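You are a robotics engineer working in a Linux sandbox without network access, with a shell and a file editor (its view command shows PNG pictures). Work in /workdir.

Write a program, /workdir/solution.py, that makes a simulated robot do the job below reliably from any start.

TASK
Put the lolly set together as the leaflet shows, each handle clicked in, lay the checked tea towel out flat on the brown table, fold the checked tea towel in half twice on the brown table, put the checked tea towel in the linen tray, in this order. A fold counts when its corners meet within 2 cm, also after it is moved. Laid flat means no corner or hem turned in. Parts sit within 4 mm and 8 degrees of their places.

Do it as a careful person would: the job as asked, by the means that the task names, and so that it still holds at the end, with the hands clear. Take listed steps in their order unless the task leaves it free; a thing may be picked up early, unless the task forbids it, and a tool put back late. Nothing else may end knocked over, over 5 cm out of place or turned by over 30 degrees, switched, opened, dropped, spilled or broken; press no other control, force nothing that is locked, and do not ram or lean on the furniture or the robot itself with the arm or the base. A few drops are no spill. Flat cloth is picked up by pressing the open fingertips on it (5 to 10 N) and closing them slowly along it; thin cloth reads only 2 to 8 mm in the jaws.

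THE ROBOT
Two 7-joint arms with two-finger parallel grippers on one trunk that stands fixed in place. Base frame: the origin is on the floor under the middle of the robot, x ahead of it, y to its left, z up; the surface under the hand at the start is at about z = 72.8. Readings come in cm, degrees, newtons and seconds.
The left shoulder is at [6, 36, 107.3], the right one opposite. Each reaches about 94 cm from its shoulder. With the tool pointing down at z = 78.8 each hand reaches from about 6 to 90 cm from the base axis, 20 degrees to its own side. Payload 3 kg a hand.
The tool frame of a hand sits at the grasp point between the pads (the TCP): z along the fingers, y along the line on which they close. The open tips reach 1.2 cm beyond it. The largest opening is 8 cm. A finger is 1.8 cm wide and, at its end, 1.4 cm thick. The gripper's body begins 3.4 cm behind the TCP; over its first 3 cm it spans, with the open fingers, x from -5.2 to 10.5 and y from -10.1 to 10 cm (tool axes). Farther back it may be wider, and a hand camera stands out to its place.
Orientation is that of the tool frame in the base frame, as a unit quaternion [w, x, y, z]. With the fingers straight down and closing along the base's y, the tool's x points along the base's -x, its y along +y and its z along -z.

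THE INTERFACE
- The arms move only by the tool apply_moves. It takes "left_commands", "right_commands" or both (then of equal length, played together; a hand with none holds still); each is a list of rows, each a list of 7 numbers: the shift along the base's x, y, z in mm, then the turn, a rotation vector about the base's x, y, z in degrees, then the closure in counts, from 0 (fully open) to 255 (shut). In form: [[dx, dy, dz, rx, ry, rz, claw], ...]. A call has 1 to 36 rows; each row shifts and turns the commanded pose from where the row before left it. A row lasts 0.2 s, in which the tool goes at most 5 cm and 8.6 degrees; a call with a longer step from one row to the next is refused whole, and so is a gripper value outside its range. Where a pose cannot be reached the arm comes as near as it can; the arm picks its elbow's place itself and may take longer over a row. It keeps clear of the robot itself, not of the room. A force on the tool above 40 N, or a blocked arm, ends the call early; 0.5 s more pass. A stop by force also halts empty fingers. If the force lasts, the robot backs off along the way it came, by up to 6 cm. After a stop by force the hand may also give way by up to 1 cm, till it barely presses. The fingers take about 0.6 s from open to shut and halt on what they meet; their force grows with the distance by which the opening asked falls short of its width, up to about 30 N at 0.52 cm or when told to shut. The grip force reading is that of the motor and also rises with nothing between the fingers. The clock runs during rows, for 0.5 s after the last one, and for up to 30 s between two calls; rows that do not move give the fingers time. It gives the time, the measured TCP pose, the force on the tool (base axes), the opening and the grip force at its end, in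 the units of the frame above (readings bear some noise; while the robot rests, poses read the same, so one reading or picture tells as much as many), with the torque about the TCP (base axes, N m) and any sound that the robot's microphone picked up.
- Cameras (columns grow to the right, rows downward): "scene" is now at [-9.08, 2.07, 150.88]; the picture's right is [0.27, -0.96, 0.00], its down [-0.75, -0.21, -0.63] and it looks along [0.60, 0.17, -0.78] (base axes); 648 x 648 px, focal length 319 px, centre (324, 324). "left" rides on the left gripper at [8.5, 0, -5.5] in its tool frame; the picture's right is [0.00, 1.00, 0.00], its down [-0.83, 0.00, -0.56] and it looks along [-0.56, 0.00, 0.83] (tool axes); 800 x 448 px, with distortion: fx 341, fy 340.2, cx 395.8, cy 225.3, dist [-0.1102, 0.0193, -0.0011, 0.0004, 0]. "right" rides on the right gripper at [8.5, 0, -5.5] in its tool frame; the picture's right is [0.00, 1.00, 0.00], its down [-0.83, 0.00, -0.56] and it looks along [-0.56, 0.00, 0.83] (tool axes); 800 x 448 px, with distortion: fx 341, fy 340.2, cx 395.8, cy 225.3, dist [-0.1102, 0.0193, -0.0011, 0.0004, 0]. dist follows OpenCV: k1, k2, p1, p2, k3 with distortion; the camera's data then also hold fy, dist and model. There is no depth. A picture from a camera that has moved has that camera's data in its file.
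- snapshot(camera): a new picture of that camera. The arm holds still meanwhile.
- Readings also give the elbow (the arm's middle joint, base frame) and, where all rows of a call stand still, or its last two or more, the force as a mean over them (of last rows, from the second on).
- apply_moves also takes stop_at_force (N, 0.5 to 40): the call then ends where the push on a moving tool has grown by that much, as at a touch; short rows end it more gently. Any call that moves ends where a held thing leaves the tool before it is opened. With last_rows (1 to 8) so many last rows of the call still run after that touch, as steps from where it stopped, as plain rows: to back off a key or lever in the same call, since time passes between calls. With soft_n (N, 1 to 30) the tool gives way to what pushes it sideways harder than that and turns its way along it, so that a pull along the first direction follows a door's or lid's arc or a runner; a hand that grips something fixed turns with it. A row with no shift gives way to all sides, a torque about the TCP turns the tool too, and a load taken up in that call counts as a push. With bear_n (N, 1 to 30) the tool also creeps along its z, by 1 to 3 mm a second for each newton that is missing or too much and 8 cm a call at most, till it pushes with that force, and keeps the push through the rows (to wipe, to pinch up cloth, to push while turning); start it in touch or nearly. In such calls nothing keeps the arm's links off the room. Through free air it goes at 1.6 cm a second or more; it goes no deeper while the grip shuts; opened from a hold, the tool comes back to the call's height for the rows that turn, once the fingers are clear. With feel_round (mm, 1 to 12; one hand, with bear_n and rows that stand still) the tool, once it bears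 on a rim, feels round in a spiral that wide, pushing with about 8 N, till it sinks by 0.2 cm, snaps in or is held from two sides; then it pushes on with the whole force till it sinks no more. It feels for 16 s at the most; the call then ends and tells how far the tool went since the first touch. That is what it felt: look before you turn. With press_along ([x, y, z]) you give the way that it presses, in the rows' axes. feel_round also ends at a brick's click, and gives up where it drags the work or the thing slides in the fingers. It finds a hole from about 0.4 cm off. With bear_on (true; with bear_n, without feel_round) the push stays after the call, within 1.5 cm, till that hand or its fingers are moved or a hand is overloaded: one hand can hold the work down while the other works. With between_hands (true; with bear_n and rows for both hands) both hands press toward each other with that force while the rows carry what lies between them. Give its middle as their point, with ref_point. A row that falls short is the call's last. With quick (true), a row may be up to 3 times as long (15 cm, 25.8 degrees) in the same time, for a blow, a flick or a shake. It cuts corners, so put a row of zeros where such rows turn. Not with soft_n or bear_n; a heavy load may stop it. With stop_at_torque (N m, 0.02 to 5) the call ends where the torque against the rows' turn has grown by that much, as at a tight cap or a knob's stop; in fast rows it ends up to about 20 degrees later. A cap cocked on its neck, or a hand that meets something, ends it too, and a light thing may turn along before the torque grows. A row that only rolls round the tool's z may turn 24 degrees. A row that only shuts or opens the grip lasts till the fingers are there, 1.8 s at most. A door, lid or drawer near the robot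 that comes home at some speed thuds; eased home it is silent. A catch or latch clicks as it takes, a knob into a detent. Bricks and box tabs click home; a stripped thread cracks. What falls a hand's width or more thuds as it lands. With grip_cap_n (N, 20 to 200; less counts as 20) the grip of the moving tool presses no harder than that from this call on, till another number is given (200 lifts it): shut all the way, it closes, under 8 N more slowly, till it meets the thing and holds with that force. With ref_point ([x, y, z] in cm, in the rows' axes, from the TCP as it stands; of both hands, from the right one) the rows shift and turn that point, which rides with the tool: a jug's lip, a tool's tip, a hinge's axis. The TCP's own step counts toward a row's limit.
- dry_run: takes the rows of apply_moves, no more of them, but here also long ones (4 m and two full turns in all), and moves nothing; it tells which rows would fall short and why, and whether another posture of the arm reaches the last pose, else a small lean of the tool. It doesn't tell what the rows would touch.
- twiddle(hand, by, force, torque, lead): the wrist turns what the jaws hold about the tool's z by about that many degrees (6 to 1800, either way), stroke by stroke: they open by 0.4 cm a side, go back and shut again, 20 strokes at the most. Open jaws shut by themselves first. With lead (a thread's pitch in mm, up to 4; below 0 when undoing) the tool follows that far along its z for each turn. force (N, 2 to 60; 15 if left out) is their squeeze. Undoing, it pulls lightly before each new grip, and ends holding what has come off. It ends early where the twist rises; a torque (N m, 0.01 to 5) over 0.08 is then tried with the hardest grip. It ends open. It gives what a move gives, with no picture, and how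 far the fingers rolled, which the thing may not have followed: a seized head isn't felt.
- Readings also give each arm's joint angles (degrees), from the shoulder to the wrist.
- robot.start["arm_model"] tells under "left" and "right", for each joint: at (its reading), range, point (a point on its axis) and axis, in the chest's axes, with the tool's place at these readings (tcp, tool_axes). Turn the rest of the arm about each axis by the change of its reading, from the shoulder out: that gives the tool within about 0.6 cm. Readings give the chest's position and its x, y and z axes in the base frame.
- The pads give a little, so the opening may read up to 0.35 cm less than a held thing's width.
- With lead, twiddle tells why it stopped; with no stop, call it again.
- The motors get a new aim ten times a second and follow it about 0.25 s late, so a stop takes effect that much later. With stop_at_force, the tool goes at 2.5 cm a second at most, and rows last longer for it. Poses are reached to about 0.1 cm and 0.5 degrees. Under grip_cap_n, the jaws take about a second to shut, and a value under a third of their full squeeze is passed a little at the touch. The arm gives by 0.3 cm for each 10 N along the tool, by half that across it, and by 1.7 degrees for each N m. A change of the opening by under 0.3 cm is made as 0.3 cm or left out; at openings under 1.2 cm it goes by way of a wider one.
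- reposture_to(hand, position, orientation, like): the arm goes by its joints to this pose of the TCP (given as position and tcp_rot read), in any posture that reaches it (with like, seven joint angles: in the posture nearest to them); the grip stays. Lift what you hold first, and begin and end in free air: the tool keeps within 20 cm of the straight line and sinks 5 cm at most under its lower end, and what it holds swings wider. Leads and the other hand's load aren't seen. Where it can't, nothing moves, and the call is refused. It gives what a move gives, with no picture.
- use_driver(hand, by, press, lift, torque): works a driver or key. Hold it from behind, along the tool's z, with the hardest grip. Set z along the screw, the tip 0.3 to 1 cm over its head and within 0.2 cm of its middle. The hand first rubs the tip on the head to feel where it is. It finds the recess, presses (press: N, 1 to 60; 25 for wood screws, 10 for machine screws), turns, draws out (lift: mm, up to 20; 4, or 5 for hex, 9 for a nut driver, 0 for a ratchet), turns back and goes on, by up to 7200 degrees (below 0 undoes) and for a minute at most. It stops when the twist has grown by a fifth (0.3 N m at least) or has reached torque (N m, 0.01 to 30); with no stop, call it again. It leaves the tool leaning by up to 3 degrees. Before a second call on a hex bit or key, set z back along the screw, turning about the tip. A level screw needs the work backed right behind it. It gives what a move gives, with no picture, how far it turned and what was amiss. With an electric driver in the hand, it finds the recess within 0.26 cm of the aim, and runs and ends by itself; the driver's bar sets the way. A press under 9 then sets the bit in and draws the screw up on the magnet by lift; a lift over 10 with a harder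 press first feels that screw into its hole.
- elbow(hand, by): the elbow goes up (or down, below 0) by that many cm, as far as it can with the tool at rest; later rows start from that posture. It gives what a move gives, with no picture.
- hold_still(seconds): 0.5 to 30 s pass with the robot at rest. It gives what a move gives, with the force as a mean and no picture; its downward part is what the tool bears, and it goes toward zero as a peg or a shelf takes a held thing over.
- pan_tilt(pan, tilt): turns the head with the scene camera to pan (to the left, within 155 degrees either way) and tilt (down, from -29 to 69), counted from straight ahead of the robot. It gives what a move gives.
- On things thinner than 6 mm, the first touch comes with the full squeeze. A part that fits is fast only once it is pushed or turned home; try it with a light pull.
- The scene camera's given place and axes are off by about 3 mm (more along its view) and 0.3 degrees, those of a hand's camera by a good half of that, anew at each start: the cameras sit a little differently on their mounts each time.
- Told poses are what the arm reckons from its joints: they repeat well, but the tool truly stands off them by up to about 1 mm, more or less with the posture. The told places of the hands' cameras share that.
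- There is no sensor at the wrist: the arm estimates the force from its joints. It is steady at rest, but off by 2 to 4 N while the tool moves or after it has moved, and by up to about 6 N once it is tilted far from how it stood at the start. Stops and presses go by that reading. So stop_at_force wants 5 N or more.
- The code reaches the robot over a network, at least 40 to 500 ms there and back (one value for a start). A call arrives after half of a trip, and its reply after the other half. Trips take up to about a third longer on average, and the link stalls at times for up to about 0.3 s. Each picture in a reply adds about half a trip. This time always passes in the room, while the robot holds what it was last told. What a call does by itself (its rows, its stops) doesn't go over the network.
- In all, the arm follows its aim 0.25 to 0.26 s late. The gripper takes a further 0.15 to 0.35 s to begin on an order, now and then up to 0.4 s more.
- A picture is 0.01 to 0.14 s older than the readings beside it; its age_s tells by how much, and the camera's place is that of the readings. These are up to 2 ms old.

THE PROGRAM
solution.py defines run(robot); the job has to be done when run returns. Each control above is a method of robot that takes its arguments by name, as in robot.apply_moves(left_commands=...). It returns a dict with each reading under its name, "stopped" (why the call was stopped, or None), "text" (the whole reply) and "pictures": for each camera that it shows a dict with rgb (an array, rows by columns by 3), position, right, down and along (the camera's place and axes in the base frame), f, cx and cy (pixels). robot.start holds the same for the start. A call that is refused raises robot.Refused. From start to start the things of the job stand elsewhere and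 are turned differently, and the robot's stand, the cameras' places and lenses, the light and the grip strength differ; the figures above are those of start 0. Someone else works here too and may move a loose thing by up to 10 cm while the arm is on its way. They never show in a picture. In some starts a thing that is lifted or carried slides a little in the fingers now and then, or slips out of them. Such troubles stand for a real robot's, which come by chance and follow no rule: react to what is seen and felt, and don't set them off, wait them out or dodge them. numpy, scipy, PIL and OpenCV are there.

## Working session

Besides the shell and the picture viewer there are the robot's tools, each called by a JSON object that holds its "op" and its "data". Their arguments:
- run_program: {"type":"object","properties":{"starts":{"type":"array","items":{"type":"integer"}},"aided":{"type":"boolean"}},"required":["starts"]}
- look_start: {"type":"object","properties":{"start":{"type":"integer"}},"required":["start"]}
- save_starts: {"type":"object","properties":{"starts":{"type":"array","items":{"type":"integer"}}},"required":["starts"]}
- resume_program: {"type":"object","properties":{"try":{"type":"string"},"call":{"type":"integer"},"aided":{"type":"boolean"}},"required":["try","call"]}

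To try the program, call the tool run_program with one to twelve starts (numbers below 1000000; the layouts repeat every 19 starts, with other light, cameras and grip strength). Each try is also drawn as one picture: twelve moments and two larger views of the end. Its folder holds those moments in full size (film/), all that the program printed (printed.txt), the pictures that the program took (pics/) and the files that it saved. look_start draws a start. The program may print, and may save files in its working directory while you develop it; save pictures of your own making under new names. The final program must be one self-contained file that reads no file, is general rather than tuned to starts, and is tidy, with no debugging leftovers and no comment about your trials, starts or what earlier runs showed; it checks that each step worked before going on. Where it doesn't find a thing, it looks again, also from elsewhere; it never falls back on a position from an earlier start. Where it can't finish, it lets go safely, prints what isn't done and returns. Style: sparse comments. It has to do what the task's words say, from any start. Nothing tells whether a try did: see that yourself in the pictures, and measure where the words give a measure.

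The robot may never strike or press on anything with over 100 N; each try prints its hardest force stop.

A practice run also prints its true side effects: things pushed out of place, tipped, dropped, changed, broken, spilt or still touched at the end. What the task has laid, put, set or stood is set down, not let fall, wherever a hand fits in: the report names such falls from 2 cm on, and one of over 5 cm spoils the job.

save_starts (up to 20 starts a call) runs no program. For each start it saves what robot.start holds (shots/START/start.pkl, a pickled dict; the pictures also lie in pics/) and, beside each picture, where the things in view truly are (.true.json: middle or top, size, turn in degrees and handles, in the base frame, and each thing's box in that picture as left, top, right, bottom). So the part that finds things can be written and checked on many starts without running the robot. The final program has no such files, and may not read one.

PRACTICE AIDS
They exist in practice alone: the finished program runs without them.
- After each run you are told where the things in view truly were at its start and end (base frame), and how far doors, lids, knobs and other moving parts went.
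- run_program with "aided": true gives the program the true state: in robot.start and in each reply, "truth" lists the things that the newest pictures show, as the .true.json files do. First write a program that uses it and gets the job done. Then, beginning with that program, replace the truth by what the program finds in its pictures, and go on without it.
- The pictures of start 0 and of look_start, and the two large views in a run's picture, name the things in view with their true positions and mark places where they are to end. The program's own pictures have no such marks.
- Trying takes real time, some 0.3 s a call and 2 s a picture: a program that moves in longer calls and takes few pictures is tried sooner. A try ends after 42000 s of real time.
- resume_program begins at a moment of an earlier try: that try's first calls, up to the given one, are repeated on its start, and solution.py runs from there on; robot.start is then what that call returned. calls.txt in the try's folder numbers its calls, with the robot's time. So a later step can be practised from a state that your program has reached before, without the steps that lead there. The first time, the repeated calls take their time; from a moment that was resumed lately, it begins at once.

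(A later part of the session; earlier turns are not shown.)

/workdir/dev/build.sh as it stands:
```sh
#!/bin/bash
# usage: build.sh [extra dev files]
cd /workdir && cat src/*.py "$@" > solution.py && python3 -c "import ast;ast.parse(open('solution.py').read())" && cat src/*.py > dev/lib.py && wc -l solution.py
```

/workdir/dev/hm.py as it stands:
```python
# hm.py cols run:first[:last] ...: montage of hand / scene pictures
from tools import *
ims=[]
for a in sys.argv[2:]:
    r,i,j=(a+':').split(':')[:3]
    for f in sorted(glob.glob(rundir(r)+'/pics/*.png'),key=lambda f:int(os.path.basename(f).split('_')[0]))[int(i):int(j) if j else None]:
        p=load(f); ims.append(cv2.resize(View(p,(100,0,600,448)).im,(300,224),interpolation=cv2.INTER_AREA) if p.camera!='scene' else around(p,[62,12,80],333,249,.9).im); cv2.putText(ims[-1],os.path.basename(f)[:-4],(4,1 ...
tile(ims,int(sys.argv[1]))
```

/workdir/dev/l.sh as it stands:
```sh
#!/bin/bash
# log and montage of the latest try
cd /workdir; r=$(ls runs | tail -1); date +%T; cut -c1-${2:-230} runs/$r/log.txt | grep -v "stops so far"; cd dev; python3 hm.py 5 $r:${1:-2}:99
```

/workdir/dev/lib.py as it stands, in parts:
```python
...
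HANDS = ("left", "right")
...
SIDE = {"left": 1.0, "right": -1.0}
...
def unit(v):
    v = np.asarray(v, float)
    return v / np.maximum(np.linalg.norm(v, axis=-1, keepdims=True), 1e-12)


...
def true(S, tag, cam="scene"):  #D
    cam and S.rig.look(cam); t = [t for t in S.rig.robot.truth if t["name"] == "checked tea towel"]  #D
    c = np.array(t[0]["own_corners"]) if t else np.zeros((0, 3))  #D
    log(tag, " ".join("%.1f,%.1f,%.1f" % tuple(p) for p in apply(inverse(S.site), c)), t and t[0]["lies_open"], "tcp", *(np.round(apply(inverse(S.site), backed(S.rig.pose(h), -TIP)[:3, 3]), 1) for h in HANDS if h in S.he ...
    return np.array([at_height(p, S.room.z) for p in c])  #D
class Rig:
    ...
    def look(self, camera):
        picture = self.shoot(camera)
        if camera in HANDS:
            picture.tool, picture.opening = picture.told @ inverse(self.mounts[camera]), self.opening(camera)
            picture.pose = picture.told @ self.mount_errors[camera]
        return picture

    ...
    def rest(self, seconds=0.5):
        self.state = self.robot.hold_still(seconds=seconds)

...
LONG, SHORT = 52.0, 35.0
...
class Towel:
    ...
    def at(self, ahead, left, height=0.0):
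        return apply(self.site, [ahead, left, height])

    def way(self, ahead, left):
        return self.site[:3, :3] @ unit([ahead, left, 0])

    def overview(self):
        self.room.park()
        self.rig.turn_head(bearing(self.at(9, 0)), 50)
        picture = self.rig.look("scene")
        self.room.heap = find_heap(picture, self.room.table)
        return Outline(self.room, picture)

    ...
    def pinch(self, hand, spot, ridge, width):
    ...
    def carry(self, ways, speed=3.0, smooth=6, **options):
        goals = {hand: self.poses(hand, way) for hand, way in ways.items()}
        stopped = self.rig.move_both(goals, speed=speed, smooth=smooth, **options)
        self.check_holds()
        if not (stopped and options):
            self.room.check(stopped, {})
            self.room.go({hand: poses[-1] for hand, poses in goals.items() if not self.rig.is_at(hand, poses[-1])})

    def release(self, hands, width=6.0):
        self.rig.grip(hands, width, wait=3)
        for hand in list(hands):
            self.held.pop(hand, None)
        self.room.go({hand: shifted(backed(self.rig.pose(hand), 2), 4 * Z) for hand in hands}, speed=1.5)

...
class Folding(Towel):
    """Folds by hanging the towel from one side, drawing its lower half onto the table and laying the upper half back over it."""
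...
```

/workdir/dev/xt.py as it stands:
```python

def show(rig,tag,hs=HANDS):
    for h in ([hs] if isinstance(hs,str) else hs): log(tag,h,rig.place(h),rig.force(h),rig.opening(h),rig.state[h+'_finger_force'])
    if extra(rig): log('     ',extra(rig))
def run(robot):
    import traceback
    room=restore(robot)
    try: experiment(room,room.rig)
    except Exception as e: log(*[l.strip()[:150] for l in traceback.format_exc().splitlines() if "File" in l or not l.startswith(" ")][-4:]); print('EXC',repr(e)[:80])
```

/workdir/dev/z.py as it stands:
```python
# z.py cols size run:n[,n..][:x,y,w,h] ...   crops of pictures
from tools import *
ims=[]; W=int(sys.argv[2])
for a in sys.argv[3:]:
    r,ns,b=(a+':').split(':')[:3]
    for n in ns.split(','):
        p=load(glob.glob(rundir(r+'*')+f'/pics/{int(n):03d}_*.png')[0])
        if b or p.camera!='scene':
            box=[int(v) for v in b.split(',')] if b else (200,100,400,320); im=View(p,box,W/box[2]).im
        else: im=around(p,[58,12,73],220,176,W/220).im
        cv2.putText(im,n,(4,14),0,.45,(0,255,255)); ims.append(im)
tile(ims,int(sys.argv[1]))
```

View /workdir/dev/a.png

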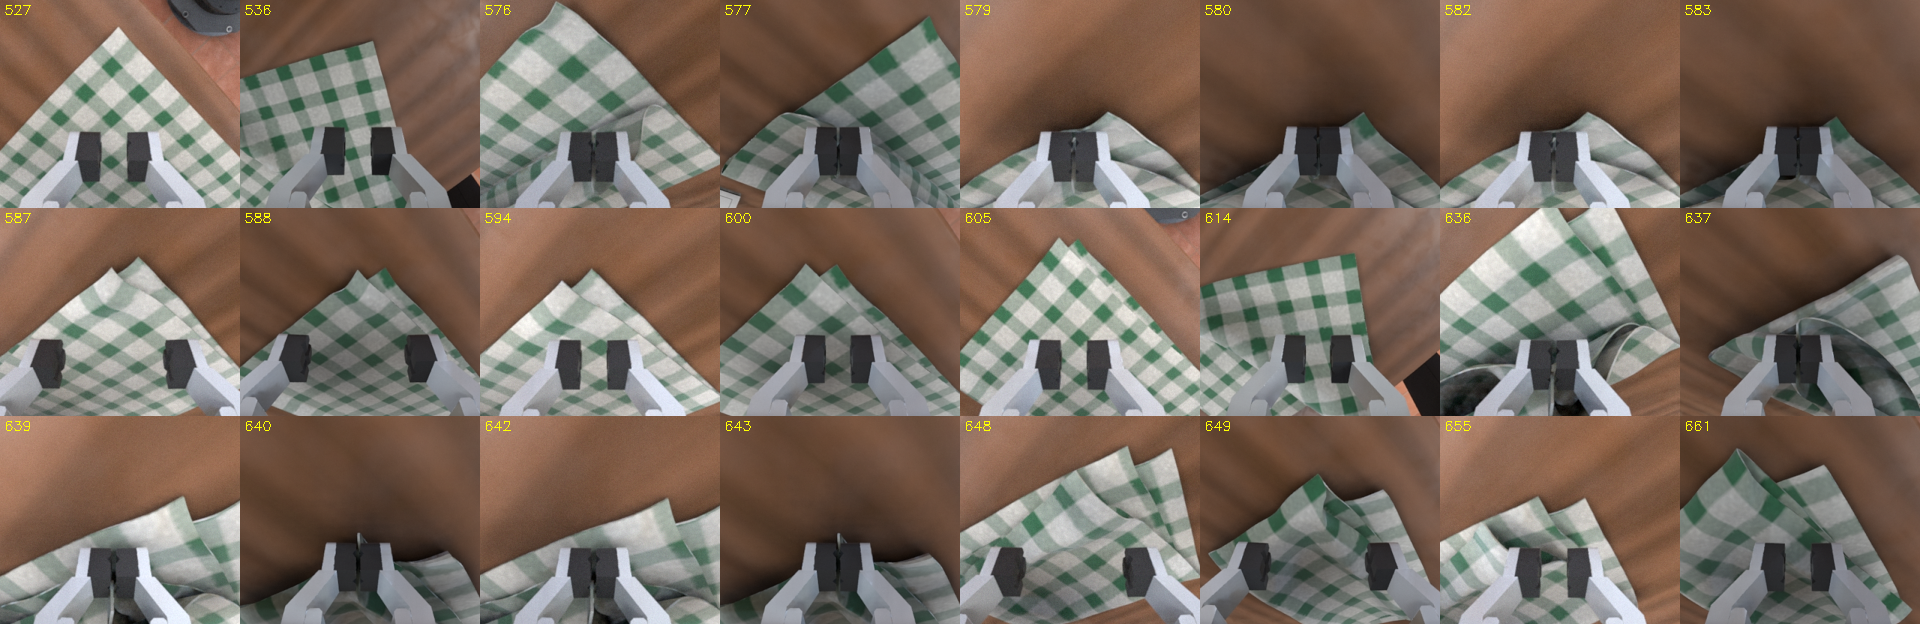

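```bash
cd /workdir && for r in 041 047; do echo == $r; cut -c1-170 runs/${r}_start13/log.txt | grep -v "stops so far" | head -12; awk '/^def experiment/,0' runs/${r}_start13/solution.py | cut -c1-220 | head -16; done; ls runs/057_start13/pics/*scene.png | xargs -n1 basename | paste -s
```

```text
== 041
[4 878s 4r] fold 1 -13.3,26.6,0.2 -11.7,26.1,0.2 -14.1,-23.1,-0.0 -13.4,-24.6,-0.0 0.52 tcp
[10 896s 41r] pinch left [51.94 35.95 73.14] 4.6 touch 0.11 lean 0 0.26 25.6
[11 896s 42r] pinched -13.3,28.1,0.1 -10.8,27.4,0.2 -14.1,-22.0,-0.0 -13.4,-23.5,-0.0 0.5 tcp [-5.4 24.9  0.7]
[14 907s 73r] hang -1.4,-16.3,34.0 -9.1,-14.8,54.6 -4.6,-12.7,8.4 1.9,-20.8,1.7 0.12 tcp [ -5.1 -18.   56.4]
[17 913s 93r] turned -25.8,7.2,31.1 -26.0,-0.4,53.6 -26.8,0.4,5.9 -20.0,12.6,-0.0 0.13 tcp [-24.5   5.1  53.9]
[19 917s 103r] rim -24.7,8.0,18.1 -28.6,1.1,40.5 -25.2,3.1,-7.3 -21.2,11.6,-0.0 0.13 tcp [-24.5   5.   41. ]
[21 924s 124r] far 2.4,7.4,3.2 14.7,-0.1,20.0 -21.2,0.3,0.4 -17.4,9.2,-0.0 0.29 tcp [17.5  4.9 19.9]
[24 930s 142r] back 1.7,7.4,1.4 -6.9,1.8,6.8 -21.2,0.3,0.4 -17.4,9.2,-0.0 0.23 tcp [-4.5  5.   8.5]
[27 935s 157r] down -1.5,10.1,1.3 -19.0,7.6,-0.0 -22.1,-0.5,0.4 -18.2,9.5,-0.0 0.2 tcp [-16.9  12.8   0.8]
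[30 939s 167r] released -0.8,9.8,1.2 -18.9,7.8,-0.0 -22.0,-0.4,0.4 -17.8,10.0,-0.0 0.21 tcp
[33 945s 171r] fold 2 -0.8,9.8,1.2 -18.9,7.8,-0.0 -22.0,-0.4,0.4 -17.8,10.0,-0.0 0.21 tcp
def experiment(room,rig):
    S=Spreading(room); f=S.way(1,0); l=S.way(0,1); c=true(S,'fold 1')
    h='left'; inset,w=8.,4.6; P=c[0]+inset*f-(w/2-.5)*l; S.pinch(h,P,f,w); true(S,'pinched',h)
    e=S.edge; y=5
    S.carry({h:[(P-8*l+20*Z,f),(S.at(-5,-18,50),f),(S.at(-5,-18,56),f)]},speed=1.8); true(S,'hang'); rig.look(h)
    S.carry({h:[(S.at(e-5,y,54),l)]},speed=1.5); true(S,'turned')
    S.carry({h:[(S.at(e-5,y,41),l)]},speed=1.5); true(S,'rim')
    hem=e+6
    S.carry({h:[(S.at(hem+31,y,20),l)]},speed=1.8,smooth=4); true(S,'far'); rig.look(h)
    S.carry({h:[(S.at(hem+24,y,19),l),(S.at(hem+9,y,8),l)]},speed=1.5,smooth=4); c=true(S,'back'); rig.look(h)
    G=(c[2]+c[3])/2+inset*l+(w/2)*f
    S.carry({h:[(G+2*f+3*Z,l),(G+0.8*Z,l)]},speed=1.0,smooth=2); true(S,'down',h)
    S.release([h]); true(S,'released',h); room.park(); true(S,'fold 2'); S.close_view(h,G,bearing(f),22)
== 047
[4 1118s 246r] fold 2 -13.9,7.7,0.7 -14.4,9.3,-0.0 -12.6,8.4,-0.0 -12.1,7.8,0.7 0.27 tcp
[8 1127s 257r] -0.07
[9 1127s 258r] down -13.9,7.8,0.9 -14.4,9.3,-0.0 -12.6,8.4,-0.0 -12.1,7.7,0.8 0.27 tcp
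[10 1138s 286r] pinch left [52.71 17.68 75.  ] [ 4.  -0.8  4.9] 0.31 25.8
[11 1138s 286r] pinched -13.1,7.6,2.7 -14.2,9.2,-0.0 -12.4,8.4,-0.0 -11.3,7.5,4.1 0.26 tcp [-6.5  6.5  0.7]
[13 1144s 303r] hang -13.2,-0.2,32.5 -12.7,-0.5,8.2 -10.7,2.1,7.7 -11.3,-0.2,34.4 0.08 tcp [-6.6 -1.3 30.8]
[16 1155s 332r] over 15.1,38.5,25.8 14.6,38.8,2.8 12.5,41.8,1.5 15.9,40.3,28.1 0.1 tcp [17.6 44.8 24.6]
[18 1159s 346r] half 5.9,40.2,15.1 15.2,39.3,1.4 12.2,41.9,0.6 6.0,42.1,17.7 0.13 tcp [ 7.9 46.7 14.6]
[19 1159s 348r] File "solution.py", line 1978, in carry File "solution.py", line 1973, in poses File "solution.py", line 1184, in ease <run_path>.Failure: a place is out 
def experiment(room,rig):
    S=Folding(room); c=true(S,'fold 2'); f=S.way(1,0); l=S.way(0,1); h='left'; w=7.
    E=S.at(-6.5,9.8); P=E-(w/2-.3)*l
    T=backed(frame(P,rot(f,-5)@down(P,bearing(f))[:3,:3]),TIP); T=shifted(T,(room.z-min(x.lowest for x in fingers(T,w)))*Z)
    rig.asked[h]=w; room.travel({h:shifted(T,5*Z)}); rig.move(h,shifted(T,.9*Z),speed=.6); rig.probe(h,shifted(T,-.6*Z),.16,6); log(rig.place(h)[2]-T[2,3]); true(S,'down',h)
    rows=[rig.row(h)]*2
    for rig.asked[h] in np.linspace(w,0,16): rows.append(rig.row(h))
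    rig.send({h:rows+rows[-1:]},bear_n=5,press_along=[0,0,-1]); show(rig,'pinch',h); S.held[h]=0; true(S,'pinched',h)
    S.carry({h:[(P-6*l+14*Z,f),(P-8*l+31*Z,f)]},speed=1.5); true(S,'hang')
    t=room.tray.pose; u=t[:3,0]*np.sign(t[:3,0]@f); v=np.cross(Z,u); O=t[:3,3]+TRAY_FLOOR*Z-1.7*v
    S.carry({h:[(O+8*u+30*Z,v),(O+12*u+24*Z,v)]},speed=1.5,turn=4); true(S,'over')
    S.carry({h:[(O+2*u+14*Z,v)]},speed=1.2,smooth=2); true(S,'half'); rig.look(h)
    S.carry({h:[(O-9.5*u+1.0*Z,v)]},speed=1.2,smooth=2); true(S,'down',h)
    S.release([h],6); true(S,'released',h); S.pat(h,O-10*u); room.look_at(h,O,30,[0]); true(S,'end',None)
520_scene.png	521_scene.png	525_scene.png	572_scene.png	574_scene.png	584_scene.png	603_scene.png	632_scene.png	634_scene.png	644_scene.png	664_scene.png
```

```bash
cd /workdir/dev && python3 z.py 3 500 057:$(ls ../runs/057_start13/pics/*scene.png | xargs -n1 basename | cut -d_ -f1 | sed -n '3,5p;7,9p' | paste -sd,):0,60,648,560
```

```text
(no output)
```

View /workdir/dev/a.png

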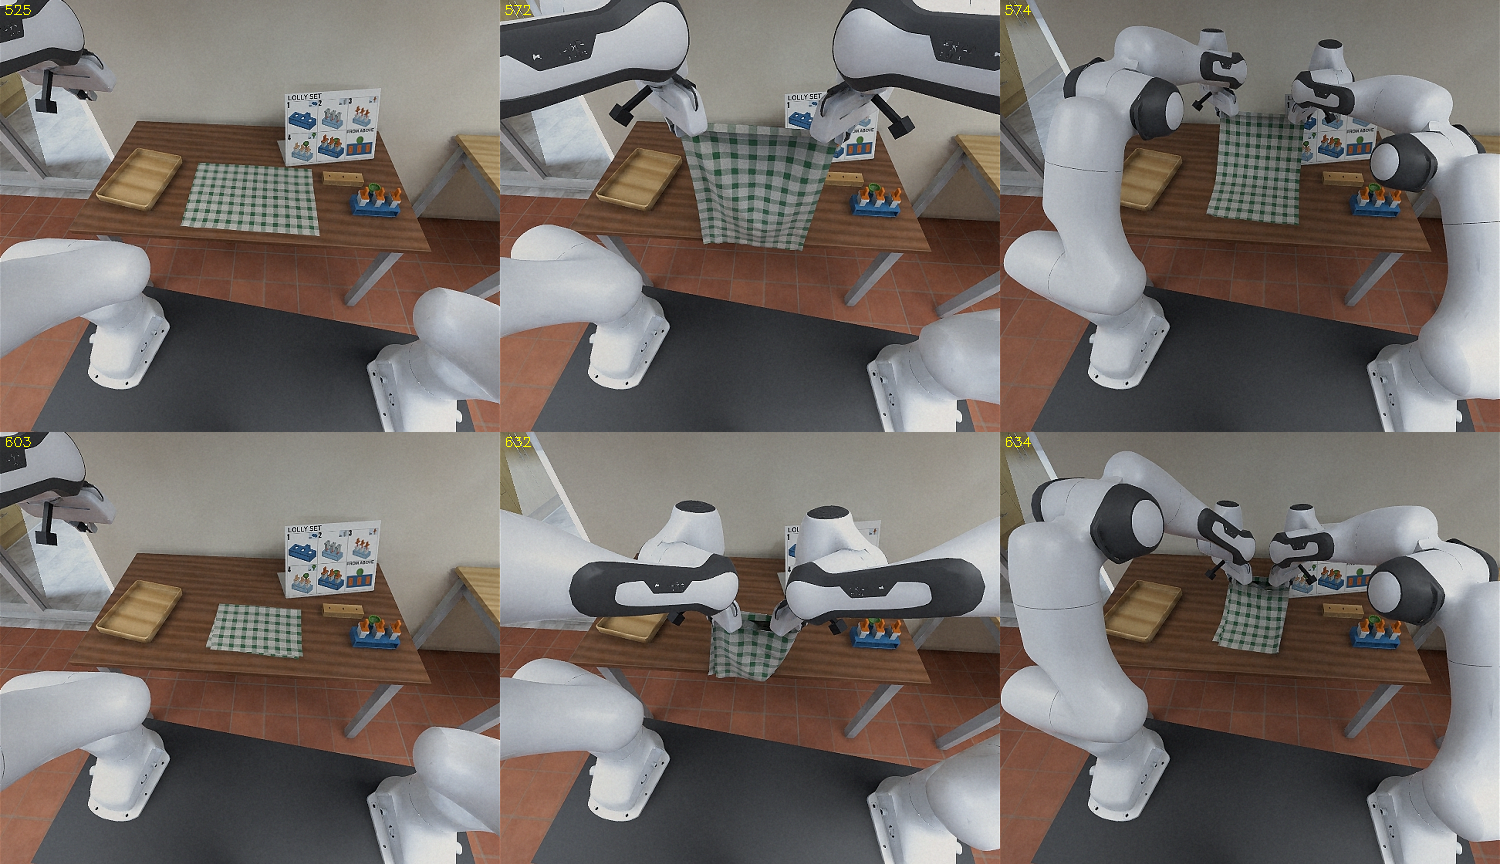

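```bash
cd /workdir/dev && cat > x10.py <<'E'
def experiment(room,rig):
    S=Folding(room); c=true(S,'flat'); f=S.way(1,0); w=6.5
    ends={'left':(c[0]+c[1])/2,'right':(c[2]+c[3])/2}; l=unit(ends['left']-ends['right'])
    for h in HANDS:
        S.pinch(h,ends[h]-1.3*SIDE[h]*l,-SIDE[h]*l,w); c=true(S,'pinched',h)
        ends={'left':(c[0]+c[1])/2,'right':(c[2]+c[3])/2}
    rig.look('scene')
    half=LONG/2-1.3-.1
    def ab(*stops): return {h:[(S.at(a,1+SIDE[h]*half,z),S.way(0,-SIDE[h])) for a,z in stops] for h in HANDS}
    S.carry(ab((0,5),(0,20)),speed=1.5,smooth=2); rig.rest(1); true(S,'up')
    S.carry(ab((S.edge-6,20)),speed=2); rig.rest(2); S.carry(ab((S.edge-6,9)),speed=1.5,smooth=2); true(S,'rim')
    S.carry(ab((S.edge+12,6),(S.edge+19,1.0)),speed=1.6,smooth=3); true(S,'down'); rig.look('left')
    S.release(HANDS,6); true(S,'released','left'); rig.look('right'); S.overview()
E
./build.sh /tmp/ctx.py dev/xt.py dev/x10.py
```

```text
2376 solution.py
```

{"op": "resume_program", "data": {"try": "056_start13", "call": 463, "aided": true}}

```text
start 13: the program ran to its end; ended at 1046 s after 36 calls; force stops 0; side effects: none; picture: runs/058_start13/film.png
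truly, at the start (base frame, cm): lolly stand middle [63.2, -24.7, 75.1], turned -84.0 degrees; filling funnel middle [46.2, -9.8, 75.7], turned -95.0 degrees; lolly mould middle [55.9, -9.8, 76.6], turned -90.0 degrees; lolly mould middle [51.9, -18.6, 76.6], turned -96.0 degrees; lolly mould middle [50.9, -37.4, 76.6], turned -78.0 degrees; lolly handle middle [54.1, 0.1, 74.6], turned 65.0 degrees; lolly handle middle [62.6, -42.0, 74.6], turned 114.0 degrees; lolly handle middle [68.7, -7.9, 74.6], turned 146.0 degrees; checked tea towel middle [65.1, 17.1, 75.1], its own corners [[56.9, 12.7, 73.1], [64.3, 4.2, 74.3], [75.3, 28.1, 73.1], [60.7, 28.8, 73.2]], 25% lying open; brown table top [74.2, 15.3, 73.0], turned -84.0 degrees; tray top [60.6, 60.0, 73.6], turned -95.0 degrees; drying block middle [75.0, -23.3, 74.5], turned -84.0 degrees; lolly set leaflet middle [95.6, -16.6, 86.2], turned -72.0 degrees
truly, at the end (base frame, cm): lolly stand middle [62.9, -34.7, 75.1], turned -84.0 degrees; filling funnel middle [66.6, -34.2, 77.3], turned -95.0 degrees; lolly mould middle [62.0, -40.4, 77.4], turned -84.0 degrees; lolly mould middle [60.6, -29.2, 77.4], turned -84.0 degrees; lolly mould middle [61.3, -34.8, 77.4], turned -84.0 degrees; lolly handle middle [60.6, -29.2, 80.3], turned 96.0 degrees; lolly handle middle [62.0, -40.4, 80.3], turned 96.0 degrees; lolly handle middle [61.3, -34.8, 80.3], turned 96.0 degrees; checked tea towel middle [52.4, 11.5, 73.2], its own corners [[42.2, 37.0, 73.1], [41.7, 35.5, 73.2], [47.3, -15.1, 73.1], [46.2, -14.2, 73.1]], 51% lying open; brown table top [74.2, 15.3, 73.0], turned -84.0 degrees; tray top [60.6, 60.0, 73.6], turned -95.0 degrees
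```

```bash
cd /workdir && dev/l.sh 2 200
```

```text
06:32:33
[4 975s 4r] flat 18.3,26.6,-0.0 -16.9,26.3,-0.0 -17.5,-24.9,-0.0 17.9,-24.8,0.2 1.0 tcp
[10 996s 38r] pinch left [57.92 36.91 73.14] 6.5 touch 0.08 lean 0 0.29 8.5
[11 996s 39r] pinched 14.4,28.0,-0.0 -14.5,27.1,-0.0 -17.5,-24.5,-0.0 18.4,-23.7,0.2 0.94 tcp [ 0.7 25.2  0.8]
[17 1015s 77r] pinch right [ 62.68 -10.81  73.14] 6.5 touch 0.19 lean 0 0.26 26.0
[18 1015s 78r] pinched 14.6,27.5,-0.0 -15.0,25.5,-0.0 -13.2,-26.1,-0.0 16.4,-24.3,0.2 0.87 tcp [ 0.7 25.2  0.8] [  0.5 -22.8   0.8]
[22 1021s 95r] up -0.3,27.7,6.2 -0.3,25.4,4.2 0.4,-26.0,5.7 0.8,-23.9,3.8 0.09 tcp [ 0.  25.5 20.1] [ -0.1 -23.6  20. ]
[26 1031s 119r] rim -24.7,27.5,-5.1 -25.8,25.8,-5.4 -25.0,-25.7,-5.4 -24.6,-24.2,-7.2 0.11 tcp [-25.5  25.6  10. ] [-25.5 -23.6   9. ]
[28 1036s 135r] down -14.8,27.1,-0.0 -15.4,25.6,0.1 -14.6,-25.9,-0.0 -15.6,-24.8,-0.0 0.49 tcp [-0.5 25.6  1.1] [ -0.5 -23.6   1.1]
[32 1040s 142r] released -14.9,26.9,-0.0 -15.6,25.4,0.1 -15.3,-25.5,-0.0 -16.3,-24.5,-0.0 0.51 tcp
```

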